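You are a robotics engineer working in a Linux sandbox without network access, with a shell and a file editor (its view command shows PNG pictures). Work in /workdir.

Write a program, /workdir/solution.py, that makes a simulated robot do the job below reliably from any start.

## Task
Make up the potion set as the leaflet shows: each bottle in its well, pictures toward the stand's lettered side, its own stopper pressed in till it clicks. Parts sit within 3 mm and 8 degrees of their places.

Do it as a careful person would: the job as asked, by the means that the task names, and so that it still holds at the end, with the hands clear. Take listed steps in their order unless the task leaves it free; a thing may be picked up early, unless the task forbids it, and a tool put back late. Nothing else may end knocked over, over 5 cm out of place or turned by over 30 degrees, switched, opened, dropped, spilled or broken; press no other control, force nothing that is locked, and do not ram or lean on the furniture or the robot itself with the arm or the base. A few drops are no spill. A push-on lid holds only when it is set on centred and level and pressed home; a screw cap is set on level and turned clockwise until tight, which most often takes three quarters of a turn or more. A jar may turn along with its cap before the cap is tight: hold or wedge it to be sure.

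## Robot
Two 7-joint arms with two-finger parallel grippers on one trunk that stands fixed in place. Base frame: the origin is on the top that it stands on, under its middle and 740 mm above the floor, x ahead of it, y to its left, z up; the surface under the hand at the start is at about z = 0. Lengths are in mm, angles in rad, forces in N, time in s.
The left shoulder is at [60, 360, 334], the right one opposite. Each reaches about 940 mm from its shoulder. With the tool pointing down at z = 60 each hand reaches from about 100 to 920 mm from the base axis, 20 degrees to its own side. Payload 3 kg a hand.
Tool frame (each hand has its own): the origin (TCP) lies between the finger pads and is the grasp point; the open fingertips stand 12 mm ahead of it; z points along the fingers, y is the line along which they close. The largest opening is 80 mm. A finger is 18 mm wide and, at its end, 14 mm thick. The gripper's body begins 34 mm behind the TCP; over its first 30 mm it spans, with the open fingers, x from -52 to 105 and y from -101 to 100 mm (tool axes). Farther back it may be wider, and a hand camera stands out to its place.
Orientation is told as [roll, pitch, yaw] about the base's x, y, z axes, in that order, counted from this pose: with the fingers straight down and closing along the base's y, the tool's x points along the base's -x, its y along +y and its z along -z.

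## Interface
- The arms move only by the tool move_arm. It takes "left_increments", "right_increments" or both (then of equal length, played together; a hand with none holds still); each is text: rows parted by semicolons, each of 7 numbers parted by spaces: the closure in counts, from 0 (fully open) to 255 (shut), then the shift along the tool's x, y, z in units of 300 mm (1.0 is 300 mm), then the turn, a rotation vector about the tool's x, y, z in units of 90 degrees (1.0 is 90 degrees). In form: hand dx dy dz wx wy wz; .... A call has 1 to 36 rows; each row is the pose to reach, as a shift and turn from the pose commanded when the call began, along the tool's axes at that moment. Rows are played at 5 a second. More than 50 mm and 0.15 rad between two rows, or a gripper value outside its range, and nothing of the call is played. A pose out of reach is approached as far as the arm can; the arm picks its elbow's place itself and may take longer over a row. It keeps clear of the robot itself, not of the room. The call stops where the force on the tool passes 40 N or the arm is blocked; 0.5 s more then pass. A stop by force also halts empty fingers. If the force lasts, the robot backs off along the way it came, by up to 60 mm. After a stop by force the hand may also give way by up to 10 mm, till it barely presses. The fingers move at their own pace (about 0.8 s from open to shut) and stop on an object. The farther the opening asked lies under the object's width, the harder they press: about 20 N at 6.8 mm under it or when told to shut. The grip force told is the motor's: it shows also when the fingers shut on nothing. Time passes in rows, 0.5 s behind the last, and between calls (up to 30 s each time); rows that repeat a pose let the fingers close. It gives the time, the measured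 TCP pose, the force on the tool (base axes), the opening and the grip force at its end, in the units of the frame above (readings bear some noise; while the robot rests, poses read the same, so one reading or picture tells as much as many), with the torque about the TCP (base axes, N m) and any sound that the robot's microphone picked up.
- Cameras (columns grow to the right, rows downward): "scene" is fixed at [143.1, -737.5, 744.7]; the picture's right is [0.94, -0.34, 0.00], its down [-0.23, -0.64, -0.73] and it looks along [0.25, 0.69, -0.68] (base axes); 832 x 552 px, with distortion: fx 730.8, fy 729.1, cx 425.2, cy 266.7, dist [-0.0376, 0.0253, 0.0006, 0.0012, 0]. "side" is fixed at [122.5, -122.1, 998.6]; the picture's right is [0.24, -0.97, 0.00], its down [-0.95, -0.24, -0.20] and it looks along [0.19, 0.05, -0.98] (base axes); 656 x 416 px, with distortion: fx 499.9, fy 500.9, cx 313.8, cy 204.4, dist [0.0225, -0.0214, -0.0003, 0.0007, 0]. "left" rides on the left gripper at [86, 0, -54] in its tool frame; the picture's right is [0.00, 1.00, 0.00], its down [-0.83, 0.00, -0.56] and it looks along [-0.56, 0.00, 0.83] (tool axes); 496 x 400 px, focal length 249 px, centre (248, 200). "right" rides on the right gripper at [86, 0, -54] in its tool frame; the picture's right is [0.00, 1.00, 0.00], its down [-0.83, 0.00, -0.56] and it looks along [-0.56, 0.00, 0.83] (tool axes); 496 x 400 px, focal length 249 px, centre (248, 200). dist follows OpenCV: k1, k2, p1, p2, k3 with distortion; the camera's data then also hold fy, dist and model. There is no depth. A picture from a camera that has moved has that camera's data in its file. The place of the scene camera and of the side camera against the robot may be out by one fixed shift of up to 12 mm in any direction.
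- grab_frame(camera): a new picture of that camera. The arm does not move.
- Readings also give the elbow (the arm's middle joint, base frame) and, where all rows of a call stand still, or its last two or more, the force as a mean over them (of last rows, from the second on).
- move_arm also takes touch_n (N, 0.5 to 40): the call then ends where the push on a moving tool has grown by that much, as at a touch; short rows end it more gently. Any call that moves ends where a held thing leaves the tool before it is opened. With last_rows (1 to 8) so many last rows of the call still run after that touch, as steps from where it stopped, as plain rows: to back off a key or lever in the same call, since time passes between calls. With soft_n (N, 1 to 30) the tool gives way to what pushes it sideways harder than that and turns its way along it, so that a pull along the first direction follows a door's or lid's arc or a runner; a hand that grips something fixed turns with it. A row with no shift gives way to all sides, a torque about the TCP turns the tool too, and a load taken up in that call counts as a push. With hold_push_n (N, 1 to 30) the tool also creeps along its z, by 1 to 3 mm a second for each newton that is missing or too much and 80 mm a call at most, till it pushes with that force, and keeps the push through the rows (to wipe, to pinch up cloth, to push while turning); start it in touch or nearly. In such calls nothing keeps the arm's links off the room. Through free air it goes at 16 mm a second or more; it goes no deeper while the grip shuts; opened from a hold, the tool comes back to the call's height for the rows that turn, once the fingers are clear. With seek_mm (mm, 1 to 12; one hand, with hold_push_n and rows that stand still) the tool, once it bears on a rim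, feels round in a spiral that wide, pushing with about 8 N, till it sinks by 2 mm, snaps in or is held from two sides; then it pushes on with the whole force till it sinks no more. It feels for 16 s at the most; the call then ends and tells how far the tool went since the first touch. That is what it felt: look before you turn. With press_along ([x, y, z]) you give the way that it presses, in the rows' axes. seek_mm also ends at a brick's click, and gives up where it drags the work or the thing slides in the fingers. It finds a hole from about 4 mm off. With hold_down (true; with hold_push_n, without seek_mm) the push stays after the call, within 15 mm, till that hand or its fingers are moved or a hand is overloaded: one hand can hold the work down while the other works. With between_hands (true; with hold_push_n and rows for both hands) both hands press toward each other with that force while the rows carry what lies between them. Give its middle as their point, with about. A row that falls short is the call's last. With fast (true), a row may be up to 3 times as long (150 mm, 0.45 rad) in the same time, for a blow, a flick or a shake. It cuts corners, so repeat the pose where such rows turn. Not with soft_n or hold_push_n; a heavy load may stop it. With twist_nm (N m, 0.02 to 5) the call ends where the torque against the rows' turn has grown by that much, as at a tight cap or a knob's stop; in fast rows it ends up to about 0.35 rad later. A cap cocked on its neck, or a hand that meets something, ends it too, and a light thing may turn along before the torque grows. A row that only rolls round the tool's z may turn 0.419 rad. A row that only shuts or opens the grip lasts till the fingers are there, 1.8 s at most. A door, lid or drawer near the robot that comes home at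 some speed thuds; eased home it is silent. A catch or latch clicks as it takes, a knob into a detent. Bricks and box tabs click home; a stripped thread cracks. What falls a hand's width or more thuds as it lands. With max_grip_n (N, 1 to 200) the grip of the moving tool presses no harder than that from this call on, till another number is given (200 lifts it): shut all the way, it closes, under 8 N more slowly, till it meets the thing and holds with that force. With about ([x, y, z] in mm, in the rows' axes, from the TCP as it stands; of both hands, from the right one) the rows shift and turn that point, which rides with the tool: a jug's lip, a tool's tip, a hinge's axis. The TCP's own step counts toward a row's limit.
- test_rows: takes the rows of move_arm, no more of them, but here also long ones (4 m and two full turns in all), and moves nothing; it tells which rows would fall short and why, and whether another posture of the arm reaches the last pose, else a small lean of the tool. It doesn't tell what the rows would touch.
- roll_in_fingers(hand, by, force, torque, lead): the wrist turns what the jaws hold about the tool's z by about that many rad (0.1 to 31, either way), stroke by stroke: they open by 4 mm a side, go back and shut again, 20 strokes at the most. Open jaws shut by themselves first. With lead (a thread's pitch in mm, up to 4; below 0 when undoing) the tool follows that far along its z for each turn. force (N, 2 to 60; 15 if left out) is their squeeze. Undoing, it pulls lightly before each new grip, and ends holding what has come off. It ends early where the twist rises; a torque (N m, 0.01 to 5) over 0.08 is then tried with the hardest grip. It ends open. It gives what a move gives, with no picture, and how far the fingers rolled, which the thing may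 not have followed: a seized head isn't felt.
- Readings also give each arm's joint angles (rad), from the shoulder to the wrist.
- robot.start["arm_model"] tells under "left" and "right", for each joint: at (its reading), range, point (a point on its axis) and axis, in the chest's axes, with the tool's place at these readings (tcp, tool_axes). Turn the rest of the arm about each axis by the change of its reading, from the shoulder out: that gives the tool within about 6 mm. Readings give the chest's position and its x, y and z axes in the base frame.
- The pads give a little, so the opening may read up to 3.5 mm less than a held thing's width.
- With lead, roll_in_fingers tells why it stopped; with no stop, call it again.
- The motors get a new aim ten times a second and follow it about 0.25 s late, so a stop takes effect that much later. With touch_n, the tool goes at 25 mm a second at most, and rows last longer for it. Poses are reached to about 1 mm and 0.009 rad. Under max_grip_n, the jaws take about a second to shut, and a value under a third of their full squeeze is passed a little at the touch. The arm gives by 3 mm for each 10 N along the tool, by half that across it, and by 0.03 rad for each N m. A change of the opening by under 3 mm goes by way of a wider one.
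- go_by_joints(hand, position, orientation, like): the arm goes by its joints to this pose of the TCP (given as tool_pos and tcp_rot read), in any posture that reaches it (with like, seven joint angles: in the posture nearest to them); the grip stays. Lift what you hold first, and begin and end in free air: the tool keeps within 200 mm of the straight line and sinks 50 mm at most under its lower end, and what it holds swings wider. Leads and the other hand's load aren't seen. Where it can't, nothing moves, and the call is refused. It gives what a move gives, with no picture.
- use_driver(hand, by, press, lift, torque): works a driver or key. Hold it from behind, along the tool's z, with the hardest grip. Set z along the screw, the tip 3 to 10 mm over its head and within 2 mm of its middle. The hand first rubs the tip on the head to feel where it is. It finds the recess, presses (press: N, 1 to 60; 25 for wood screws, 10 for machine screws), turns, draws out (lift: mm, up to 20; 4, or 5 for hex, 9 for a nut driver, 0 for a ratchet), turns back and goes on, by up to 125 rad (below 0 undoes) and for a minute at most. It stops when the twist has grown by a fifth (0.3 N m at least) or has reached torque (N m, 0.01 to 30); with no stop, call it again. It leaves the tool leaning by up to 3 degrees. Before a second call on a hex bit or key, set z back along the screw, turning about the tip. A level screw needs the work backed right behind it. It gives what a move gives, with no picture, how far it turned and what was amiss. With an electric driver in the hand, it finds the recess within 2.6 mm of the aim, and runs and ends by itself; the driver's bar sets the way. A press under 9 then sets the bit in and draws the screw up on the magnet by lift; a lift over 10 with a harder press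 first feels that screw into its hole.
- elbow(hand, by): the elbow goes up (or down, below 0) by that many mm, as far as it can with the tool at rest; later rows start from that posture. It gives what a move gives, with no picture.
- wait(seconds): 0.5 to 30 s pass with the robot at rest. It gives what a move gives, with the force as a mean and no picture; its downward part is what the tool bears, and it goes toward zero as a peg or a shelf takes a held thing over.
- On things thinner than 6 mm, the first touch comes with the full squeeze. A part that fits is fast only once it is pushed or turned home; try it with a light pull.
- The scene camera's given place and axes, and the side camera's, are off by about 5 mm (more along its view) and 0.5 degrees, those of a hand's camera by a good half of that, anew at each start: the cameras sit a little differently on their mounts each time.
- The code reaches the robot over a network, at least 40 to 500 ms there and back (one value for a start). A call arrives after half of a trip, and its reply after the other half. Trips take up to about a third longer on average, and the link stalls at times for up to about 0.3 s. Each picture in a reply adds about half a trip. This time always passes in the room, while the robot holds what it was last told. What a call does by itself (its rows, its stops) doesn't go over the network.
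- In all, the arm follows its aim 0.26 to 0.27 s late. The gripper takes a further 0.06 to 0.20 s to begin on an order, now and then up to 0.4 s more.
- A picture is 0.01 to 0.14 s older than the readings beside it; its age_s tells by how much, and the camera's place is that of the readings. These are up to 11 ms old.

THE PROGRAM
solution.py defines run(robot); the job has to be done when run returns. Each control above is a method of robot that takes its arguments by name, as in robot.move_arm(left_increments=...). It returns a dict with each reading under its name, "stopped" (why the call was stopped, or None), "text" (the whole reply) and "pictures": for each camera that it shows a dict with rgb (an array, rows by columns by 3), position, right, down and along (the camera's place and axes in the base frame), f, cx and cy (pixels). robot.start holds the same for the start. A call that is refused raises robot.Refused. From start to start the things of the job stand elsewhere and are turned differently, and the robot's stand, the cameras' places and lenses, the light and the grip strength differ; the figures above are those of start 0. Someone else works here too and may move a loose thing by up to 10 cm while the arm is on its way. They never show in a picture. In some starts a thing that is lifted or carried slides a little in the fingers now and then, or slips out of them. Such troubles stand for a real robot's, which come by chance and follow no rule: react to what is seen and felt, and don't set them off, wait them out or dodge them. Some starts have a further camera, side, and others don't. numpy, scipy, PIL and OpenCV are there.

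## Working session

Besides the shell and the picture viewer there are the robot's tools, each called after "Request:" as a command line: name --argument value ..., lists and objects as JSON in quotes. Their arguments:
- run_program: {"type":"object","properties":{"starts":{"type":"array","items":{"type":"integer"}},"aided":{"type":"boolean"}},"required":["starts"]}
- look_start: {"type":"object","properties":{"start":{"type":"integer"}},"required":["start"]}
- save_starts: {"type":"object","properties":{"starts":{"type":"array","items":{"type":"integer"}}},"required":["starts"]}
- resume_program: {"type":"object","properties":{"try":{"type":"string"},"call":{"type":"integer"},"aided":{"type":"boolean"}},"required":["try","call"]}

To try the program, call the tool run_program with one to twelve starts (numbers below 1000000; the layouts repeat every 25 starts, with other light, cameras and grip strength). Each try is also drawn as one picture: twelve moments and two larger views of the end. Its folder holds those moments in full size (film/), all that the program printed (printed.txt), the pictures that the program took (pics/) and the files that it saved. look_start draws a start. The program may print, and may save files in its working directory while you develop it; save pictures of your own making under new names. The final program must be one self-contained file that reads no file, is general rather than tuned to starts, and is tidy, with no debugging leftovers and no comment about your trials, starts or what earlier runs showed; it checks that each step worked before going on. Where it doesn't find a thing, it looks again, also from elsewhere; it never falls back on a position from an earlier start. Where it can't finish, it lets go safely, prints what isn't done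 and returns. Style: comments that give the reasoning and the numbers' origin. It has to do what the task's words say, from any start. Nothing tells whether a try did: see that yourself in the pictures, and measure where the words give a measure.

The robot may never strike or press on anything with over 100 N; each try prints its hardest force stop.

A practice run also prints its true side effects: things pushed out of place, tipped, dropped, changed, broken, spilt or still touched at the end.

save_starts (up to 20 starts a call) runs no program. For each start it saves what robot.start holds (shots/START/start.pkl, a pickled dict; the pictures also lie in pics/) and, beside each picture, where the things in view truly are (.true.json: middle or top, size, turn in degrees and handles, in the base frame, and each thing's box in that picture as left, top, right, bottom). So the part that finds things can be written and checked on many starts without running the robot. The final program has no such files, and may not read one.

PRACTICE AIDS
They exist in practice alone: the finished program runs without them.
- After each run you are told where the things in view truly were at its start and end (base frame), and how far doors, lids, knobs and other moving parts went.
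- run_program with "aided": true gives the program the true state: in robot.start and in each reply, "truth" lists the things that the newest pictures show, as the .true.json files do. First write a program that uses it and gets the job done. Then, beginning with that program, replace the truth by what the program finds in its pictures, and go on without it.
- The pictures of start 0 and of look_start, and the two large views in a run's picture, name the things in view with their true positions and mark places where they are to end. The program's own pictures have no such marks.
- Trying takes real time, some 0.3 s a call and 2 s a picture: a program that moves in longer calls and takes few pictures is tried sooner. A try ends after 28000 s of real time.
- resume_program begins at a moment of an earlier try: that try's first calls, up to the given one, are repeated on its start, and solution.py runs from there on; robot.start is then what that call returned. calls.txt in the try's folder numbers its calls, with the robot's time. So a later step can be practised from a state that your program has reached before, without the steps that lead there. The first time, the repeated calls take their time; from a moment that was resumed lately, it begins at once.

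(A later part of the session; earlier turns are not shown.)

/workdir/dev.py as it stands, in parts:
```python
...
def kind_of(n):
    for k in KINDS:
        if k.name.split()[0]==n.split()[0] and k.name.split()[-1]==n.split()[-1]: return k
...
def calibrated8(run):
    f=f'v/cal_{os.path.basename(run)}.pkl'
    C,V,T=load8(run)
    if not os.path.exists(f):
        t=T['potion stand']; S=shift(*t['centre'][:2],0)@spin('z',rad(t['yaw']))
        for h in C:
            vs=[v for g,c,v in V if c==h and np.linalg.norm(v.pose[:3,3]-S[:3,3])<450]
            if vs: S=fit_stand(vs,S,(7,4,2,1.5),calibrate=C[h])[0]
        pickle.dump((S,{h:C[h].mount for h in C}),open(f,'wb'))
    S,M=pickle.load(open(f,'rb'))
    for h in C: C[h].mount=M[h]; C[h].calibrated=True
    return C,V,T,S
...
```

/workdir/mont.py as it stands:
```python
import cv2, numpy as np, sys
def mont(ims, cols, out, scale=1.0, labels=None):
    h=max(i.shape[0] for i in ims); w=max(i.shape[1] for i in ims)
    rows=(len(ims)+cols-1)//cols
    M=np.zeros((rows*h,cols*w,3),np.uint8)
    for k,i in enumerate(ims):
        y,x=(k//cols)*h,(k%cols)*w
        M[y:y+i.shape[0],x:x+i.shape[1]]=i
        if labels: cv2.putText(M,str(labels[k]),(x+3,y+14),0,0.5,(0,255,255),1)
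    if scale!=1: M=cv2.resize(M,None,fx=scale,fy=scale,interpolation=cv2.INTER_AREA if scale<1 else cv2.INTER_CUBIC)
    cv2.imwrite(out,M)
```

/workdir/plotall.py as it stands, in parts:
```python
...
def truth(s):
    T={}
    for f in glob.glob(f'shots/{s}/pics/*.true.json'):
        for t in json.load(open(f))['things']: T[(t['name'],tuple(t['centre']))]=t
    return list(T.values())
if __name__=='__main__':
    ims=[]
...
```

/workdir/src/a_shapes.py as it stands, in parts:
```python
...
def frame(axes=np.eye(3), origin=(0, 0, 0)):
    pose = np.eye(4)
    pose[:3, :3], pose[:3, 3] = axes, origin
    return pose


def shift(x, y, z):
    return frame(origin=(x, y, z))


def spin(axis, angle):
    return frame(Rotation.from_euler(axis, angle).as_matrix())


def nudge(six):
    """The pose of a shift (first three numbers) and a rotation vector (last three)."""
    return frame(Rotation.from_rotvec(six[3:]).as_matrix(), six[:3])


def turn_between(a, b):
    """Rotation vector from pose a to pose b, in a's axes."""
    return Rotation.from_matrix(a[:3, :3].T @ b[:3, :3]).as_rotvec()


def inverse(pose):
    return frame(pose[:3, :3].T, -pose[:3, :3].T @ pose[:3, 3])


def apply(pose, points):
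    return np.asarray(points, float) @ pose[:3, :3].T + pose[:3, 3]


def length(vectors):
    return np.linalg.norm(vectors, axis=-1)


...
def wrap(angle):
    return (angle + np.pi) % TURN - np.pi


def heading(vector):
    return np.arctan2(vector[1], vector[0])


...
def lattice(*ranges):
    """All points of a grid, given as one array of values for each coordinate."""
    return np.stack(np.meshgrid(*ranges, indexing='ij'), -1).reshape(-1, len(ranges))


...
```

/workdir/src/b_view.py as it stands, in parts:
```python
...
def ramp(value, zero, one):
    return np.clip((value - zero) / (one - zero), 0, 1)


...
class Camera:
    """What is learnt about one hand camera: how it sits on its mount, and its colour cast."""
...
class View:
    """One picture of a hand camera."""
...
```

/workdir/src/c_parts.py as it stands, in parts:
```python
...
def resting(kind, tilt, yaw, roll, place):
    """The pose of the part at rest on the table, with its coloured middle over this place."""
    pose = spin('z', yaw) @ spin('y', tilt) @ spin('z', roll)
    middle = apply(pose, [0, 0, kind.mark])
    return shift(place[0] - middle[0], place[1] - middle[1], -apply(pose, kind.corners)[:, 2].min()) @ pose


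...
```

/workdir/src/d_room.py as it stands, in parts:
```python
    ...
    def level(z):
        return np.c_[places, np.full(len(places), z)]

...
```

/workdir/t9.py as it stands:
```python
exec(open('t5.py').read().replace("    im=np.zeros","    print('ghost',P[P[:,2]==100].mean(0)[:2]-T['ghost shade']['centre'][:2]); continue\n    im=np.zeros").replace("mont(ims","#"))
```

```bash
cd /workdir && cat > src/e_arm.py <<'E'


# ------------------------------------------------------------------ the arms

class Setback(Exception):
    """A step did not go as it should; the job looks again and carries on."""


def tool_pose(position, yaw=0.0, pitch=0.0, roll=0.0):
    """Pitch above 0 raises the camera's side of the hand; at yaw 0 the camera looks along +x."""
    return frame(Rotation.from_euler('xyz', [roll, pitch, yaw]).as_matrix() * [-1, 1, -1], position)


def raised(pose, by):
    return shift(0, 0, by) @ pose


def hand_boxes(opening):
    """The hand as boxes in the tool frame: (least corner, greatest corner).  The first two are the fingertips."""
    inner = opening / 2
    fingers = [[(-half, inner, front), (half, inner + thick, back)]
               for half, thick, front, back in ((9, 14, -6, 12), (10, 20, -14, -6), (10.5, 26, -34, -14))]
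    mirrored = [[(a[0], -b[1], a[2]), (b[0], -a[1], b[2])] for a, b in fingers]
    return np.array([box for pair in zip(fingers, mirrored) for box in pair] + [
        [(-22, -101, -105), (22, 101, -34)],   # body
        [(-22, -122, -110), (22, 122, -60)],   # its cable
        [(-52, -18, -80), (-20, 18, -40)],     # the block behind it
        [(70, -16, -80), (108, 16, -38)],      # camera
        [(20, -16, -100), (100, 16, -68)],     # its strut
        [(-72, -72, -150), (72, 72, -108)],    # the last link with its handle
        [(-50, -50, -250), (50, 50, -95)]], float)


def balls(points, radius):
    """Obstacles are rows of x, y, z and a radius."""
    return np.c_[points, np.full(len(points), radius)]


def rod(a, b, radius):
    return balls(np.linspace(a, b, 2 + int(2 * length(np.subtract(b, a)) / radius)), radius)


def hand_clearance(poses, opening, obstacles, first_box=0):
    """For each tool pose, the least gap between the hand and the obstacles or the table (counted up to 40 mm)."""
    boxes = hand_boxes(opening)
    middles, halves = boxes.mean(1), (boxes[:, 1] - boxes[:, 0]) / 2
    gaps = np.zeros(len(poses))
    for i, pose in enumerate(poses):
        lowest = apply(pose, middles)[:, 2] - halves @ np.abs(pose[2, :3])
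        # The table's height is known well, so the fingertips may come closer to it than to anything else.
        gaps[i] = min(40, 4 * lowest[:2].min(), lowest[2:].min())
        local = apply(inverse(pose), obstacles[:, :3])
        near = np.all(np.abs(local - [18, 0, -119]) < np.add.outer(obstacles[:, 3], [130, 162, 171]), 1)
        if near.any():
            beyond = np.abs(local[near, None] - middles[first_box:]) - halves[first_box:]
            distance = length(np.maximum(beyond, 0)) + np.minimum(beyond.max(2), 0)
            gaps[i] = min(gaps[i], (distance.min(1) - obstacles[near, 3]).min())
    return gaps


# The post between the arms: its foot, its bracket and its slanting pole.
POST = np.vstack([balls(np.c_[CIRCLE * 37, np.full(len(CIRCLE), 15)], 20),
                  rod((50, -10, 86), (-100, -10, 86), 26), rod((50, 10, 86), (-100, 10, 86), 26),
                  rod((0, 0, 20), (0, 0, 70), 40), rod((0, 0, 100), (-100, 0, 530), 30)])


class Arm:
    """One arm with its gripper and camera.  It moves along given poses; planning is the job's."""

    def __init__(self, robot, side):
        self.robot, self.side, self.reading = robot, side, robot.start
        self.sign = 1 if side == 'left' else -1
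        model = robot.start['arm_model'][side]
        chest = frame(np.array(robot.start['chest axes']).T, robot.start['chest position'])
        self.zero, self.limits = np.array(model['at']), np.array(model['range'])
        self.points, self.axes = apply(chest, model['point']), np.array(model['axis']) @ chest[:3, :3].T
        self.zero_tool = chest @ frame(np.array(model['tool_axes']).T, model['tcp'])
        self.camera = Camera()
        self.order = 80.0  # the opening last asked for; 0 grips
        # Out of the other arm's way.  The left one has little to clear, and may have a wall at its side.
        azimuth = 0.25 if side == 'left' else -2.3
        self.park = self.unfold([310, azimuth, 450, 0, 0, 0] if side == 'right' else [330, azimuth, 450, -0.3, 0, 0])
        self.hub = tool_pose((360, 110 * self.sign, 240), -0.7 * self.sign)

    # ---- readings

    @property
    def pose(self):
        roll, pitch, yaw = self.reading[self.side + '_tcp_rot']
        return tool_pose(self.reading[self.side + '_tool_pos'], yaw, pitch, roll)

    @property
    def opening(self):
        return self.reading[self.side + '_gripper_width']

    @property
    def push(self):
        """How hard the tool presses down."""
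        return self.reading[self.side + '_wrist_force'][2]

    def look(self):
        picture = self.robot.grab_frame(camera=self.side)['pictures'][self.side]
        return View(self.camera, picture, self.opening)

    # ---- kinematics

    def fold(self, pose):
        """A pose as radius and azimuth about the shoulder, height, wrist turn, pitch and roll.

        The wrist turn is the yaw less the azimuth; the last joint gives it 164
        degrees either way from a middle 45 degrees inward.  A straight line in
        these numbers keeps off both the arm's own base and that joint's ends.
        """
        offset = pose[:2, 3] - self.points[0, :2]
        roll, pitch, yaw = Rotation.from_matrix(pose[:3, :3] * [-1, 1, -1]).as_euler('xyz')
        middle = -self.sign * TURN / 8
        return np.array([length(offset), heading(offset), pose[2, 3],
                         middle + wrap(yaw - heading(offset) - middle), pitch, roll])

    def unfold(self, numbers):
        radius, azimuth, z, wrist, pitch, roll = numbers
        x, y = self.points[0, :2] + radius * np.array([np.cos(azimuth), np.sin(azimuth)])
        return tool_pose((x, y, z), azimuth + wrist, pitch, roll)

    def forward(self, joints):
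        """For rows of joint angles: the tool's axes and place, and a point and the axis of each joint."""
        turn, move = np.tile(np.eye(3), (len(joints), 1, 1)), np.zeros((len(joints), 3))
        points, axes = [], []
        for point, axis, angles in zip(self.points, self.axes, (joints - self.zero).T):
            points.append(turn @ point + move)
            axes.append(turn @ axis)
            turn = turn @ Rotation.from_rotvec(np.outer(angles, axis)).as_matrix()
            move = points[-1] - turn @ point
        return (turn @ self.zero_tool[:3, :3], turn @ self.zero_tool[:3, 3] + move,
                np.stack(points, 1), np.stack(axes, 1))

    def solve(self, poses):
        """Joint angles for these poses, elbow up, and how far each set stays from the joints' ends (rad)."""
        change = np.array([self.fold(pose) for pose in poses]) - self.fold(self.zero_tool)
        joints = np.tile(self.zero, (len(poses), 1))
        joints[:, 0] += change[:, 1] * np.sign(self.axes[0, 2])
        joints[:, 6] += change[:, 3] * np.sign(self.axes[6, 2])
        for _ in range(24):
            turn, tip, points, axes = self.forward(joints)
            miss = np.c_[(poses[:, :3, 3] - tip) / 300,
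                         Rotation.from_matrix(poses[:, :3, :3] @ turn.transpose(0, 2, 1)).as_rotvec()]
            slopes = np.concatenate([np.cross(axes, tip[:, None] - points) / 300, axes], 2)
            step = (slopes @ np.linalg.solve(slopes.transpose(0, 2, 1) @ slopes + 0.003 * np.eye(6), miss[..., None]))[..., 0]
            joints += step / np.maximum(1, np.abs(step).max(1, keepdims=True) / 0.25)
        spare = np.minimum(joints - self.limits[:, 0], self.limits[:, 1] - joints)
        spare[:, 3] = np.minimum(spare[:, 3], joints[:, 3] - 0.65)  # the elbow is straight at 0.47
        return joints, np.where(length(miss) < 0.01, spare.min(1), -1)

    def links(self, joints):
        """Balls round the forearm and the wrist, for rows of joint angles."""
        _, _, points, _ = self.forward(joints)
        elbow, wrist, last = points[:, 3], points[:, 5], points[:, 6]
        middles = np.stack([elbow + (wrist - elbow) * share for share in (0, 0.3, 0.55, 0.8, 1)] + [last], 1)
        return np.concatenate([middles, np.broadcast_to([[75], [70], [65], [75], [75], [60]], (len(joints), 6, 1))], 2)

    def base(self):
        x, y, z = self.points[0]
        return np.vstack([rod((x, y, 0), (x, y, z), 85), rod((x - 60, y, 0), (x - 60, y, 70), 100)])

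    def parked_body(self):
        joints = self.solve(self.park[None])[0]
        _, tip, points, axes = self.forward(joints)
        shoulder, across = points[0, 1], 75 * axes[0, 1]
        return np.vstack([self.base(), rod(shoulder - across, shoulder + across, 75), rod(shoulder, points[0, 3], 75),
                          self.links(joints)[0], balls(tip + 80 * UP, 125)])

    # ---- moving

    def rows(self, start, poses):
        counts = round(255 * (1 - self.order / 80))
        steps = [np.r_[(inverse(start) @ pose)[:3, 3] / 300, turn_between(start, pose) / (TURN / 4)] for pose in poses]
        return {self.side + '_increments':
                '; '.join(f'{counts} ' + ' '.join(f'{value:.6f}' for value in step) for step in steps)}

    def reaches(self, poses):
        """Whether the robot's own check lets the tool pass through these poses."""
        try:
            return 'fall short' not in self.robot.test_rows(**self.rows(self.pose, poses))['text']
        except self.robot.Refused:
            return False

    def play(self, poses, start=None, **options):
        """Go through these poses, 0.2 s each.  Gives why the robot stopped short, or None.

        Rows count from the commanded pose, which friction keeps a few mm from
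        the true one; counting them from the measured pose takes that offset out.
        """
        start = self.pose if start is None else start
        for first in range(0, len(poses), 36):
            batch = poses[first:first + 36]
            self.reading = self.robot.move_arm(**self.rows(start, batch), **options)
            if self.reading['stopped'] or 'out of reach' in self.reading['text']:
                return self.reading['stopped'] or 'out of reach'
            start = batch[-1]
        return None

    def slide(self, goal, step=15.0, start=None, **options):
        """A straight move in steps of at most so many mm."""
        start = self.pose if start is None else start
        move = np.r_[(inverse(start) @ goal)[:3, 3], turn_between(start, goal)]
        count = 1 + int(max(length(move[:3]) / step, length(move[3:]) / 0.1))
        return self.play([start @ nudge(move * k / count) for k in range(1, count + 1)], start, **options)

    def set_opening(self, opening):
        self.order = float(np.clip(opening, 0, 80))
        self.play([self.pose] * 2)

    def sweep(self, start, goal, step):
        """Poses from start to goal round the shoulder, easing in and out; step is the longest in mm."""
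        a, b = self.fold(start), self.fold(goal)
        way = length(np.array([b[0] - a[0], (b[1] - a[1]) * max(a[0], b[0]), b[2] - a[2]]))
        angle = length(np.array([b[1] - a[1] + b[3] - a[3], b[4] - a[4], b[5] - a[5]]))
        count = int(np.ceil(1.5 * max(way / step, angle / (0.003 * step))))
        return [self.unfold(a + (b - a) * share ** 2 * (3 - 2 * share)) for share in np.linspace(0, 1, count + 1)[1:]]
E
cat > src/f_plan.py <<'E'


# ------------------------------------------------------------------ planning

FINGER_GAP = 5.0  # room on each side of a part when the fingers go round it


@dataclass(eq=False)
class Grasp:
    tool: np.ndarray  # in the part's frame
    width: float
    height: float     # where on the part's axis the pads close
    cost: float


def grasps_of(kind):
    """All ways to take a part: the pads close across its axis, and the hand may lean about the line between them."""
    anyhow = np.arange(24) * TURN / 24
    if kind.is_bottle:
        # The body guides a bottle best; the lip is for when the body can't be got at.
        holds = [(41, 4, kind.flats or anyhow, 0), (68, 2, anyhow, 4)]
    elif kind.colour == 'cyan':  # the crystal tapers, so it is held by its collar
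        holds = [(14, 8, anyhow, 0), (14, 4, anyhow, 0.5)]
    else:
        holds = [(27, -2, anyhow, 0), (27, 4, anyhow, 0.5)]
    grasps = []
    for height, back, directions, cost in holds:
        near = kind.corners if not kind.is_bottle or height < 50 else kind.pieces[2].corners
        for direction in directions:
            width = np.ptp(near[:, :2] @ [np.cos(direction), np.sin(direction)])
            for lean in range(-70, 71, 10):
                tool = tool_pose((0, 0, height), direction - TURN / 4, rad(lean)) @ shift(0, 0, -back)
                # A camera that is raised sees less of the part's foot.
                grasps.append(Grasp(tool, width, height, cost + (lean / (22 if lean > 0 else 30)) ** 2))
    return [grasp for grasp in grasps
            if hand_clearance([raised(grasp.tool, 500)], 80, balls(kind.skin + 500 * UP, 0), 6)[0] > 4]


def discomfort(arm, poses, opening, obstacles, least=2.0):
    """A cost for each tool pose that grows near obstacles and the joints' ends; infinite where it can't be."""
    _, first, back = np.unique(np.round(poses[:, :3].reshape(len(poses), -1) * 50), axis=0,
                               return_index=True, return_inverse=True)
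    poses, cost = poses[first], np.full(len(first), np.inf)
    index = np.flatnonzero(poses[:, 2, 2] < -0.25)
    if len(index):
        joints, spare = arm.solve(poses[index])
        index, joints, spare = index[spare > 0.06], joints[spare > 0.06], spare[spare > 0.06]
    if len(index):
        gaps = np.minimum(hand_clearance(poses[index], opening, obstacles), link_clearance(arm, joints, obstacles))
        cost[index] = np.where(gaps > least, 3 * ramp(gaps, least + 12, least) ** 2 + 3 * ramp(spare, 0.4, 0.06) ** 2
                               + 0.5 * ramp(gaps, 40, 0), np.inf)
    return cost[back.ravel()]


def link_clearance(arm, joints, obstacles):
    links = arm.links(joints)
    gaps = links[..., 2] - links[..., 3]
    for radius in np.unique(obstacles[:, 3]):
        distance = cKDTree(obstacles[obstacles[:, 3] == radius, :3]).query(links[..., :3], distance_upper_bound=250)[0]
        gaps = np.minimum(gaps, distance - radius - links[..., 3])
    return gaps.min(1)


def routes(arm, start, goal, opening, obstacles, load=None):
    """Clear ways from start to goal, lowest first: straight up, round the shoulder, straight down.

    load is the held part's skin in the tool frame.  It is carried low, so that
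    it has not far to fall; an empty hand passes above the tallest part (115 mm).
    """
    step = 42 if load is None else 32
    things = obstacles[obstacles[:, 3] < 15]
    tree = cKDTree(things[:, :3])

    def clear(poses):
        gaps = hand_clearance(poses, opening, obstacles)
        if load is not None:
            skins = np.array([apply(pose, load) for pose in poses])
            posts = length(skins[:, ::4, None] - POST[:, :3]) - POST[:, 3]
            gaps = np.min([gaps, tree.query(skins, distance_upper_bound=40)[0].min(1), skins[..., 2].min(1) - 5,
                           posts.min((1, 2)) + 5], 0)
        return gaps

    # Near its ends a way need not be freer than they are.
    need = np.clip(clear([start, goal]) - 2, -50, 13)
    lowest = max(start[2, 3], goal[2, 3], 150 if load is None else 0)
    for by_hub in (False, True):
        for z in lowest + np.array([0, 20, 40, 65, 95, 135, 190]):
            corners = [raised(pose, z - pose[2, 3]) for pose in (start, goal)]
            if by_hub:
                corners.insert(1, raised(arm.hub, max(0, z - arm.hub[2, 3])))
            across = [pose for a, b in zip(corners, corners[1:]) for pose in arm.sweep(a, b, step)]
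            fine = [corners[0]] + [pose for a, b in zip(corners, corners[1:]) for pose in arm.sweep(a, b, 20)]
            places = np.array([pose[:3, 3] for pose in fine])
            needed = np.min([np.maximum(need[k], np.minimum(13, need[k] + 0.25 * length(places - end[:3, 3])))
                             for k, end in enumerate((start, goal))], 0)
            if np.any(clear(fine) < needed):
                continue
            if link_clearance(arm, arm.solve(np.array(fine[::2]))[0], things).min() < 0:
                continue
            # The arm follows 0.26 s late and cuts corners, so it dwells at each of them.
            yield (arm.sweep(start, corners[0], 30) + corners[:1] + across + corners[-1:]
                   + arm.sweep(corners[-1], goal, 30) + [goal])


def thinned(poses, most=30):
    """Fewer poses of the same way, for the robot's own check."""
    return [poses[i] for i in np.unique(np.linspace(0, len(poses) - 1, min(most, 2 + len(poses) // 3)).astype(int))]


def viewpoints(point, distances=(190, 250), elevations=(42, 55, 70)):
    """Tool poses from which the camera has this point clear of the fingers."""
    poses = []
    for distance, elevation, azimuth, aside in lattice(distances, rad(elevations), np.arange(24) * TURN / 24,
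                                                       rad([-25, 0, 25])):
        eye = point + distance * np.array([np.cos(azimuth) * np.cos(elevation), np.sin(azimuth) * np.cos(elevation),
                                           np.sin(elevation)])
        # With the fingers straight down the camera looks 56 degrees below level.
        pose = tool_pose(eye, azimuth + np.pi + aside, elevation - rad(56 + 7))
        poses.append(pose @ shift(*-HAND_CAMERA[:3, 3]))
    return np.array(poses)
E
sed -i 's/\[a-e\]_/[a-f]_/' dev.py
cat > t10.py <<'E'
exec(open('dev.py').read())
from plotall import truth
class R: pass
G={k:grasps_of(k) for k in KINDS}; print({k.name:len(g) for k,g in G.items()})
def scene(s):
    T=truth(s); at={}; obs=[]
    for t in T:
        k=kind_of(t['name']); c=np.array(t['centre'])
        if k:
            at[k]=shift(*c[:2],0)@spin('z',rad(t['yaw'])) if t['tilt']==0 else None
            if at[k] is None:
                L={2:-90,18:0,21:90,16:90}[s]; P=resting(k,k.rests[0],rad(L),0,c[:2]); at[k]=shift(*(c-apply(P,[0,0,k.height/2]))[:2],0)@P
        elif t['name']=='potion stand': S=shift(*c[:2],0)@spin('z',rad(t['yaw']))
        elif t['name']=='leaflet':
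            y,z=lattice(np.arange(-210,211,9),np.arange(0,270,9)).T; obs.append(balls(apply(shift(*c[:2],0)@spin('z',rad(t['yaw']+90)),np.c_[-96+z/np.tan(LEAFLET_SLOPE),y,z]),8))
        elif t['name']=='ghost shade': obs+=[balls(np.c_[CIRCLE*r+c[:2],np.full(24,z)],2) for z,r in((10, 34), (25, 33), (40, 32), (55, 30), (70, 28), (82, 23), (92, 15), (100, 6))]
        elif t['name']=='witch hat': obs+=[balls(np.c_[CIRCLE*r+c[:2],np.full(24,z)],2) for z,r in((10,26),(28,12),(48,4))]
    return at,S,np.vstack(obs)
if __name__=='__main__':
  for s in range(25):
    r=R(); r.start=pickle.load(open(f'shots/{s}/start.pkl','rb')); A={h:Arm(r,h) for h in('right','left')}
    at,S,obs=scene(s); out=[]; t0=time.time()
    for i,k in enumerate(KINDS):
        if k not in at: out.append('?'); continue
        goals=[S@WELLS[i]] if i<4 else [S@WELLS[i-4]@SEAT@spin('z',a) for a in np.arange(24)*TURN/24]
        res=''
        for h,a in A.items():
            o=A['left' if h=='right' else 'right']
            O=np.vstack([obs,POST,a.base(),o.parked_body(),balls(apply(S,lattice(np.arange(-114,115,8),np.arange(-28,29,8),[19])),1)]+[balls(apply(P,kk.skin),1) for kk,P in at.items() if kk is not k and not(i>=4 and kk is KINDS[i-4])])
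            T=np.array([g.tool for g in G[k]]); w=max(g.width for g in G[k])+10
            c1=discomfort(a,at[k]@T,w,O); c2=discomfort(a,np.concatenate([g@T for g in goals]),w,O).reshape(len(goals),-1).min(0)
            gc=np.array([g.cost for g in G[k]]); tot=(c1+c2+gc).min()
            res+='%s%s '%(h[0],'%.0f'%tot if tot<99 else '(%.0f,%.0f)'%((c1+gc).min(),(c2+gc).min()))
            if tot<3: break
        out.append(res.replace('inf','-')); at[k]=goals[0]
    print(s,'| '.join(out),'%.0fs'%(time.time()-t0))
E
timeout 550 python t10.py
```

```text
{'six-sided bottle': 450, 'round bottle': 720, 'oval bottle': 390, 'square bottle': 420, 'crystal stopper': 648, 'toadstool stopper': 720, 'eyeball stopper': 720, 'pumpkin stopper': 720}
0 r1 | r1 | r5 l0 | r1 | r5 l0 | r0 | r1 | r1  14s
1 r15 l7 | r(1,4) l(1,0) | r4 l1 | r3 | r9 l1 | r6 l1 | r4 l0 | r2  14s
2 r0 | r0 | r1 | r1 | r(-,0) l(-,0) | r0 | r2 | r1  11s
3 r1 | r1 | r0 | r3 | r2 | r1 | r1 | r0  14s
4 r1 | r1 | r1 | r2 | r1 | r4 l0 | r1 | r0  11s
5 r9 l1 | r2 | r7 l0 | r2 | r1 | r1 | r2 | r2  12s
6 r3 l0 | r1 | r9 l4 | r2 | r0 | r7 l1 | r1 | r5 l0  12s
7 r0 | r1 | r12 l5 | r2 | r1 | r1 | r2 | r1  11s
8 r1 | r1 | r1 | r6 l5 | r4 l0 | r2 | r1 | r2  16s
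9 r2 | r3 l1 | r3 l0 | r3 | r2 | r3 l2 | r8 l0 | r2  13s
10 r9 l1 | r4 l3 | r1 | r4 l1 | r3 | r1 | r1 | r2  15s
11 r1 | r1 | r1 | r1 | r1 | r1 | r0 | r0  13s
12 r0 | r1 | r1 | r1 | r0 | r1 | r1 | r1  10s
13 r1 | r2 | r7 l0 | r10 l1 | r1 | r6 l0 | r4 l1 | r9 l0  13s
14 r3 l0 | r1 | r1 | r1 | r0 | r0 | r1 | r6 l0  10s
15 r5 l4 | r1 | r1 | r4 l5 | r1 | r1 | r2 | r0  12s
16 r1 | r4 l0 | r0 | r1 | r5 l0 | r0 | r(-,0) l(-,0) | r0  15s
17 r1 | r0 | r4 l5 | r9 l1 | r2 | r2 | r(-,0) l2 | r1  14s
18 r(6,4) l13 | r4 l0 | r2 | r2 | r(-,3) l(-,0) | r4 l0 | r2 | r3  11s
19 r1 | r1 | r1 | r1 | r2 | r1 | r1 | r1  14s
20 r2 | r2 | r3 l5 | r2 | r1 | r6 l1 | r6 l0 | r1  12s
21 r12 l1 | r1 | r2 | r1 | r(-,0) l(-,0) | r1 | r5 l0 | r1  14s
22 r1 | r1 | r6 l1 | r0 | r1 | r0 | r5 l0 | r0  12s
23 r1 | r3 l1 | r4 l5 | r1 | r(-,1) l(-,0) | r1 | r1 | r0  14s
24 r1 | r3 | r1 | r2 | r0 | r1 | r0 | r1  11s
```

```bash
cd /workdir; ls; wc -l src/*.py; cat src/a_shapes.py
```

```text
dev.py
geo.py
mont.py
pics
plotall.py
runs
shots
solution.py
src
start0
t1.py
t10.py
t2.py
t3.py
t4.py
t5.py
t6.py
t7.py
t8.py
t9.py
t_col.py
t_stand.py
v
v_log.py
xlib.py
xlib2.py
  161 src/a_shapes.py
  256 src/b_view.py
  245 src/c_parts.py
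   91 src/d_room.py
  219 src/e_arm.py
  120 src/f_plan.py
 1092 total
"""Make up the potion set: four bottles into their wells, then a stopper into each.

Everything is measured with the two hand cameras, whose poses the robot gives to
0.1 mm.  Lengths are in mm, angles in rad, forces in N; a pose is a 4 x 4 matrix.
"""
from dataclasses import dataclass, field
from itertools import combinations

import cv2
import numpy as np
from scipy import ndimage
from scipy.optimize import least_squares
from scipy.spatial import cKDTree
from scipy.spatial.transform import Rotation

TURN = 2 * np.pi
UP = np.array([0.0, 0.0, 1.0])
rad = np.radians


# ------------------------------------------------------------------ geometry

def frame(axes=np.eye(3), origin=(0, 0, 0)):
    pose = np.eye(4)
    pose[:3, :3], pose[:3, 3] = axes, origin
    return pose


def shift(x, y, z):
    return frame(origin=(x, y, z))


def spin(axis, angle):
    return frame(Rotation.from_euler(axis, angle).as_matrix())


def nudge(six):
    """The pose of a shift (first three numbers) and a rotation vector (last three)."""
    return frame(Rotation.from_rotvec(six[3:]).as_matrix(), six[:3])


def turn_between(a, b):
    """Rotation vector from pose a to pose b, in a's axes."""
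    return Rotation.from_matrix(a[:3, :3].T @ b[:3, :3]).as_rotvec()


def inverse(pose):
    return frame(pose[:3, :3].T, -pose[:3, :3].T @ pose[:3, 3])


def apply(pose, points):
    return np.asarray(points, float) @ pose[:3, :3].T + pose[:3, 3]


def length(vectors):
    return np.linalg.norm(vectors, axis=-1)


def unit(vectors):
    return vectors / np.maximum(length(vectors), 1e-9)[..., None]


def wrap(angle):
    return (angle + np.pi) % TURN - np.pi


def heading(vector):
    return np.arctan2(vector[1], vector[0])


def tilt_of(pose):
    return np.arccos(np.clip(pose[2, 2], -1, 1))


def lattice(*ranges):
    """All points of a grid, given as one array of values for each coordinate."""
    return np.stack(np.meshgrid(*ranges, indexing='ij'), -1).reshape(-1, len(ranges))


# -------------------------------------------------------------------- shapes
# The sizes of the set's parts, as measured in close pictures and between the jaws.
# A part's frame has its origin under the middle of its foot; a bottle's picture
# and the stand's letters both face -y, so a seated bottle has the stand's axes.

def polygon(corners, rx=1.0, ry=None, first=0.0):
    angles = first + np.arange(corners) * TURN / corners
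    return np.c_[rx * np.cos(angles), (ry or rx) * np.sin(angles)]


CIRCLE = polygon(24)


@dataclass(eq=False)
class Piece:
    """A convex piece: a cross-section, scaled at a few heights."""
    colour: str
    section: np.ndarray
    profile: list

    def __post_init__(self):
        self.corners = np.vstack([self.ring(z) for z, _ in self.profile])

    def ring(self, z):
        scale = np.interp(z, *zip(*self.profile))
        return np.c_[self.section * scale, np.full(len(self.section), z)]


@dataclass(eq=False)
class Kind:
    name: str
    colour: str
    pieces: list
    mark: float        # height of the middle of the coloured body or head
    flats: tuple = ()  # directions in which a bottle has faces for the pads
    rests: tuple = ()  # tilts at which it can lie on the table

    def __post_init__(self):
        self.corners = np.vstack([piece.corners for piece in self.pieces])
        self.height = self.corners[:, 2].max()
        self.is_bottle = self.height > 60
        self.skin = np.vstack([piece.ring(z)[::max(1, len(piece.section) // 12)] for piece in self.pieces
                               for z in np.r_[piece.profile[0][0]:piece.profile[-1][0]:7, piece.profile[-1][0]]])


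def bottle(name, colour, section, flats):
    return Kind(name + ' bottle', colour,
                [Piece(colour, section, [(0, 1), (46, 1), (51, 0.86), (54.5, 0.62)]),
                 Piece(colour, CIRCLE, [(54, 8.75), (67, 8.75)]),
                 Piece(colour, CIRCLE, [(67, 10), (70, 10)])],
                25, tuple(rad(flats)), (rad(90),))


def stopper(name, colour, head, mark, rests):
    return Kind(name + ' stopper', colour,
                [Piece('cork', CIRCLE, [(0, 4.5), (2, 6), (8, 6)]),
                 Piece('cork', CIRCLE, [(8, 10.5), (16, 10.5), (17, 9.5)])] + head,
                mark, rests=tuple(rad(rests)))


# In the order of the leaflet's steps, which is also that of the wells.
BOTTLES = [bottle('six-sided', 'orange', polygon(6, 18.5), range(30, 360, 60)),
           bottle('round', 'green', polygon(32, 16), ()),
           bottle('oval', 'red', polygon(32, 19, 12.5), (90, 270)),
           bottle('square', 'purple', polygon(4, 15 * 2 ** 0.5, first=TURN / 8), range(0, 360, 90))]
STOPPERS = [
    stopper('crystal', 'cyan', [Piece('cyan', polygon(6), [(17, 7.5), (35, 10), (49, 0.3)])], 31, (94,)),
    stopper('toadstool', 'red',
            [Piece('white', CIRCLE, [(17, 5.5), (25.5, 4.5)]),
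             Piece('red', CIRCLE, [(25.5, 12.3), (28, 12.5), (31, 11.4), (34, 9), (36.5, 5.5), (38, 1)])], 30, (82,)),
    stopper('eyeball', 'white',
            [Piece('white', CIRCLE, [(27.5 - 11 * np.cos(a), 11 * np.sin(a)) for a in np.linspace(0.3, 2.6, 10)]),
             Piece('green', CIRCLE, [(37, 5.7), (38.2, 3.5), (39, 1)])], 27.5, (89,)),
    stopper('pumpkin', 'orange',
            [Piece('orange', CIRCLE, [(17, 6), (19, 10), (22, 12), (26, 12.5), (30, 11.8), (33.5, 9.5), (36, 5)]),
             Piece('stem', polygon(8), [(35, 1.8), (42, 1.8)])], 26, (83, 134))]
KINDS = BOTTLES + STOPPERS

STAND_TOP = 20.0
STAND_OUTLINE = np.array([(-114, -22), (-70, -33), (114, -24), (114, 24), (-70, 33), (-114, 22)], float)
WELLS = [shift(x, 0, 4) for x in (-84, -28, 28, 84)]  # a seated bottle in the stand's frame
SEAT = shift(0, 0, 62)                                # a seated stopper in its bottle's frame
```

```bash
cd /workdir; cat src/b_view.py
```

```text
# ------------------------------------------------------------------ pictures

# The hand camera in the tool frame, as its pictures' data give it.
HAND_CAMERA = frame(np.array([[0, -0.8268, -0.5625], [1, 0, 0], [0, -0.5625, 0.8268]]), (86.3, 0, -53.8))

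# Hue (degrees), its spread and the least saturation of each material, once the
# table is balanced to grey.  Gloss and shade change the saturation, hardly the hue.
HUES = {'orange': (22, 8, 0.52), 'red': (0, 12, 0.38), 'green': (108, 28, 0.3), 'purple': (268, 28, 0.2),
        'cyan': (175, 22, 0.29), 'cork': (31, 8, 0.46), 'stem': (70, 45, 0.4), 'gold': (38, 12, 0.25),
        'wood': (35, 9, 0.26), 'blue': (195, 18, 0.12)}


def ramp(value, zero, one):
    return np.clip((value - zero) / (one - zero), 0, 1)


@dataclass
class Camera:
    """What is learnt about one hand camera: how it sits on its mount, and its colour cast."""
    mount: np.ndarray = field(default_factory=lambda: np.zeros(6))
    grey: np.ndarray = field(default_factory=lambda: np.full(3, 170.0))
    calibrated: bool = False


class View:
    """One picture of a hand camera."""

    def __init__(self, camera, picture, opening):
        self.camera = camera
        self.raw = np.asarray(picture['rgb'])
        self.focal = picture['f']
        self.centre = np.array([picture['cx'], picture['cy']]) - 0.5  # as an array index
        axes = Rotation.from_matrix(np.array([picture['right'], picture['down'], picture['along']]).T)
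        self.given = frame(axes.as_matrix(), picture['position'])
        self.tool = self.given @ inverse(HAND_CAMERA)
        self.layers = {}
        self.clear = np.ones(self.raw.shape[:2], np.uint8)
        self.clear[:2] = self.clear[-14:] = self.clear[:, :2] = self.clear[:, -2:] = 0
        for side in (-1, 1):
            finger = [(x * half, side * (opening / 2 + y), z) for x in (-1, 1)
                      for half, thick, z in ((9, 14, 12), (9, 15, -6), (11, 27, -22), (11, 27, -45))
                      for y in (0, thick)]
            self.paint(self.clear, apply(self.tool, finger), 0, 3 if camera.calibrated else 9)

    @property
    def pose(self):
        return self.given @ nudge(self.camera.mount)

    def depth(self, points):
        pose = self.pose
        return (points - pose[:3, 3]) @ pose[:3, 2]

    def project(self, points):
        local = apply(inverse(self.pose), points)
        return local[..., :2] / np.maximum(local[..., 2:], 1) * self.focal + self.centre

    def rays(self, pixels):
        local = np.c_[(pixels - self.centre) / self.focal, np.ones(len(pixels))]
        return unit(local) @ self.pose[:3, :3].T

    def paint(self, image, points, value, grow=0):
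        """Fill the convex outline of these points, grown by so many pixels."""
        if self.depth(points).min() > 5:
            hull = cv2.convexHull(np.round(self.project(points).clip(-2000, 2000) * 8).astype(np.int32))
            cv2.fillConvexPoly(image, hull, value, shift=3)
            if grow:
                cv2.polylines(image, [hull], True, value, 2 * grow, shift=3)

    def free(self, hiders=()):
        """The pixels that neither the fingers nor these convex bodies hide."""
        mask = self.clear.copy()
        for corners in hiders:
            self.paint(mask, corners, 0, 2)
        return mask

    def layer(self, name):
        """The balanced picture ('rgb', 'light'), or how well each pixel fits a material (0 to 1)."""
        if name not in self.layers:
            self.layers[name] = self.work_out(name).astype(np.float32)
        return self.layers[name]

    def work_out(self, name):
        if name == 'rgb':
            return cv2.GaussianBlur(self.raw / self.camera.grey, (0, 0), 0.6)
        rgb = self.layer('rgb')
        if name == 'light':
            return rgb.mean(2)
        if name == 'hue':
            return cv2.cvtColor(rgb, cv2.COLOR_RGB2HSV)[..., 0]
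        if name == 'saturation':
            return np.ptp(rgb, axis=2) / (rgb.max(2) + 0.03)
        saturation = self.layer('saturation')
        if name in ('white', 'pale'):  # white that burns out in the picture has no colour cast to take off
            saturation = np.minimum(saturation, np.where(self.raw.max(2) > 225, np.ptp(self.raw, axis=2) / 255, 1))
        if name == 'white':  # no colour, and lighter than what lies round it
            light = self.layer('light')
            around = cv2.medianBlur(np.uint8(np.clip(light * 150, 0, 255)), 41) / 150
            return ramp(saturation, 0.2, 0.12) * ramp(light / (around + 0.02), 1.0, 1.15)
        if name == 'pale':
            return ramp(saturation, 0.2, 0.12) * ramp(self.layer('light'), 0.25, 0.4)
        if name == 'line':  # thin, golden and lighter than both its sides
            light = self.layer('light')
            ridge = cv2.morphologyEx(light, cv2.MORPH_TOPHAT, np.ones((7, 7), np.uint8)) / (light + 0.15)
            return cv2.dilate(ramp(ridge, 0.05, 0.3) * self.layer('gold'), np.ones((3, 3), np.uint8))
        hue, spread, least = HUES[name.split()[-1]]
        least *= 0.6 if name.startswith('tint') else 1
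        off = np.abs((self.layer('hue') - hue + 180) % 360 - 180)
        return ramp(off, 1.35 * spread, 0.85 * spread) * ramp(saturation, 0.8 * least, 1.2 * least)


def sample(image, pixels):
    """The image's values at these places (any shape), and 0 outside it."""
    flat = pixels.reshape(-1, 2).clip(-9, 9999).astype(np.float32)
    rows = np.resize(flat, (len(flat) // 1000 + 1, 1000, 2)) if len(flat) else np.zeros((1, 1, 2), np.float32)
    values = cv2.remap(image.astype(np.float32, copy=False), rows, None, cv2.INTER_LINEAR)
    return values.reshape((-1,) + image.shape[2:])[:len(flat)].reshape(pixels.shape[:-1] + image.shape[2:])


def vote(views, name, points, masks=None):
    """For each point, the mean fit to a material over the views that show its place, and their number."""
    total, seen = np.zeros(len(points)), np.zeros(len(points))
    for view, mask in zip(views, masks or [view.clear for view in views]):
        pixels = view.project(points)
        shown = sample(mask, pixels) > 0.5
        total += shown * sample(view.layer(name), pixels)
        seen += shown
    return total / np.maximum(seen, 1), seen


def balance(camera, views):
    """Take the bare table between the two arms, where it is lit, as this camera's grey."""
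    table = lattice(np.arange(50, 155, 3), np.arange(-230, 230, 3), [0])
    colours = np.vstack([sample(view.raw, view.project(table))[sample(view.clear, view.project(table)) > 0.5]
                         for view in views])
    camera.grey = np.median(colours[colours.sum(1) >= np.median(colours.sum(1))], 0)
    for view in views:
        view.layers.clear()


def peak(scores):
    """Where each row has its greatest value, between the samples, and that value."""
    index = 1 + scores[:, 1:-1].argmax(1)
    before, top, after = (scores[np.arange(len(scores)), index + k] for k in (-1, 0, 1))
    return index + np.clip(0.5 * (after - before) / np.maximum(2 * top - before - after, 1e-6), -0.5, 0.5), top


# ----------------------------------------------------------------- the stand

def well_rims():
    """Points on the middle of the gold line round each well, and a step of 1 mm across the line."""
    points, across = [], []
    for well, kind in zip(WELLS, BOTTLES):
        section = kind.pieces[0].section
        for a, b in zip(section, np.roll(section, -1, 0)):
            out = unit(np.array([b[1] - a[1], a[0] - b[0]]))
            for share in np.linspace(0.12, 0.88, int(length(b - a) / 3)) if length(b - a) > 9 else [0.5]:
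                # The line is 2.1 mm wide and begins 0.8 mm outside the bottle.
                points.append([*(a + share * (b - a) + 1.9 * out + well[:2, 3]), STAND_TOP])
                across.append([*out, 0])
    return np.array(points), np.array(across)


RIM_POINTS, RIM_ACROSS = well_rims()
STAND_CORNERS = np.vstack([np.c_[STAND_OUTLINE, np.full(6, z)] for z in (0, STAND_TOP)])


def find_rims(view, mask, stand, reach):
    """Look for the gold lines within reach (mm) of where they should be.

    Gives the number of points that could be seen, and for those found their
    index, their place in the picture and the picture's direction across the line.
    """
    points, across = apply(stand, RIM_POINTS), RIM_ACROSS @ stand[:3, :3].T
    pixels = view.project(points)
    along = unit(view.project(points + 0.1 * np.cross(across, UP)) - pixels)
    normal = np.c_[along[:, 1], -along[:, 0]]
    scale = np.abs(((view.project(points + across) - pixels) * normal).sum(1))
    index = np.flatnonzero((sample(mask, pixels) > 0.9) & (scale > 0.45) & (view.depth(points) > 30))
    pixels, normal, scale = pixels[index, None], normal[index, None], scale[index, None, None]
    steps = np.linspace(-1, 1, 41)[:, None] * np.maximum(reach * scale, 1.5)
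    places = pixels + steps * normal
    light = view.layer('light')

    def lightness(offset):
        return sample(light, places + offset * normal)

    # Gold has black on both sides; the light is level where both its edges have been passed equally far.
    middle, half = lightness(0), 1.07 * scale
    sides = np.maximum(lightness(-half - 1.7), lightness(half + 1.7))
    ridge = (lightness(-half / 2) + middle + lightness(half / 2)) / 3 - sides
    at, height = peak(ridge / (middle + 0.15) * ramp(sample(view.layer('gold'), places), -0.3, 0.5))
    found = pixels[:, 0] + (at[:, None] / 20 - 1) * steps[:, -1] * normal[:, 0]
    for _ in range(2):
        inner, outer = (sample(light, found + k * np.maximum(half[:, 0], 1) * normal[:, 0]) for k in (-1, 1))
        top = sample(light, found)
        low = [sample(light, found + k * (half[:, 0] + 2) * normal[:, 0]) for k in (-1, 1)]
        share = [(edge - foot) / np.maximum(top - foot, 0.02) for edge, foot in zip((inner, outer), low)]
        found += np.clip(share[1] - share[0], -0.5, 0.5)[:, None] * normal[:, 0]
    good = height > 0.12
    return len(index), index[good], found[good], normal[good, 0]


def fit_stand(views, stand, reaches=(5, 3, 1.5), hiders=(), calibrate=None):
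    """Fit the stand's place to its gold lines; gives its pose and the number and share of points that agree.

    With calibrate, that camera's seat on its mount is fitted too: seen from
    several sides, the lines only stay put if the seat is right.
    """
    masks = [view.free(hiders) for view in views]
    agree = visible = 0
    for reach in reaches:
        sightings = [find_rims(view, mask, stand, reach) for view, mask in zip(views, masks)]
        visible = sum(s[0] for s in sightings)
        if sum(len(s[1]) for s in sightings) < 15:
            return stand, 0, 0.0

        def moved(x, start=stand):
            return start @ shift(x[0], x[1], 0) @ spin('z', x[2])

        def misses(x, sightings=sightings):
            if calibrate:
                calibrate.mount = x[3:].copy()
            gaps = [((view.project(apply(moved(x), RIM_POINTS[index])) - found) * normal).sum(1)
                    for view, (_, index, found, normal) in zip(views, sightings)]
            return np.concatenate(gaps + [x / (10 * sizes[:len(x)])])

        sizes = np.array([2, 2, 0.02, 1, 1, 1, 0.002, 0.002, 0.002])
        x = np.r_[0, 0, 0, calibrate.mount] if calibrate else np.zeros(3)
        x = least_squares(misses, x, loss='soft_l1', f_scale=0.3, x_scale=sizes[:len(x)], max_nfev=25).x
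        gaps = misses(x)[:-len(x)]
        agree = np.sum(np.abs(gaps) < (0.7 if all(view.camera.calibrated for view in views) else 1.8))
        stand = moved(x)
    return stand, agree, agree / max(visible, 1)


def find_stand(views):
    """Search the whole table for the pattern of the four gold lines.  Gives a pose or None."""
    step = 2.5
    xs, ys = np.arange(40, 620, step), np.arange(-560, 360, step)
    plan = vote(views, 'line', lattice(xs, ys, [STAND_TOP]))[0].reshape(len(xs), len(ys)).astype(np.float32)
    guesses = []
    for yaw in np.arange(0, TURN, rad(3)):
        pattern = np.zeros((101, 101), np.float32)
        for offset, weight in ((0, 1), (-7, -0.5), (7, -0.5)):
            cells = np.round(apply(spin('z', yaw), RIM_POINTS + offset * RIM_ACROSS) / step).astype(int) + 50
            np.add.at(pattern, (cells[:, 0], cells[:, 1]), weight)
        score = cv2.filter2D(plan, -1, cv2.GaussianBlur(pattern, (0, 0), 0.7))
        i, j = np.unravel_index(score.argmax(), score.shape)
        guesses.append((score[i, j], xs[i], ys[j], yaw))
    # The pattern is nearly the same end for end, so both ways round are tried.
    fits = [fit_stand(views, shift(x, y, 0) @ spin('z', yaw + flip), (7, 4, 3))
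            for _, x, y, yaw in sorted(guesses)[-3:] for flip in (0, np.pi)]
    stand, agree, share = max(fits, key=lambda fit: fit[1])
    return stand if agree > 60 and share > 0.35 else None
```

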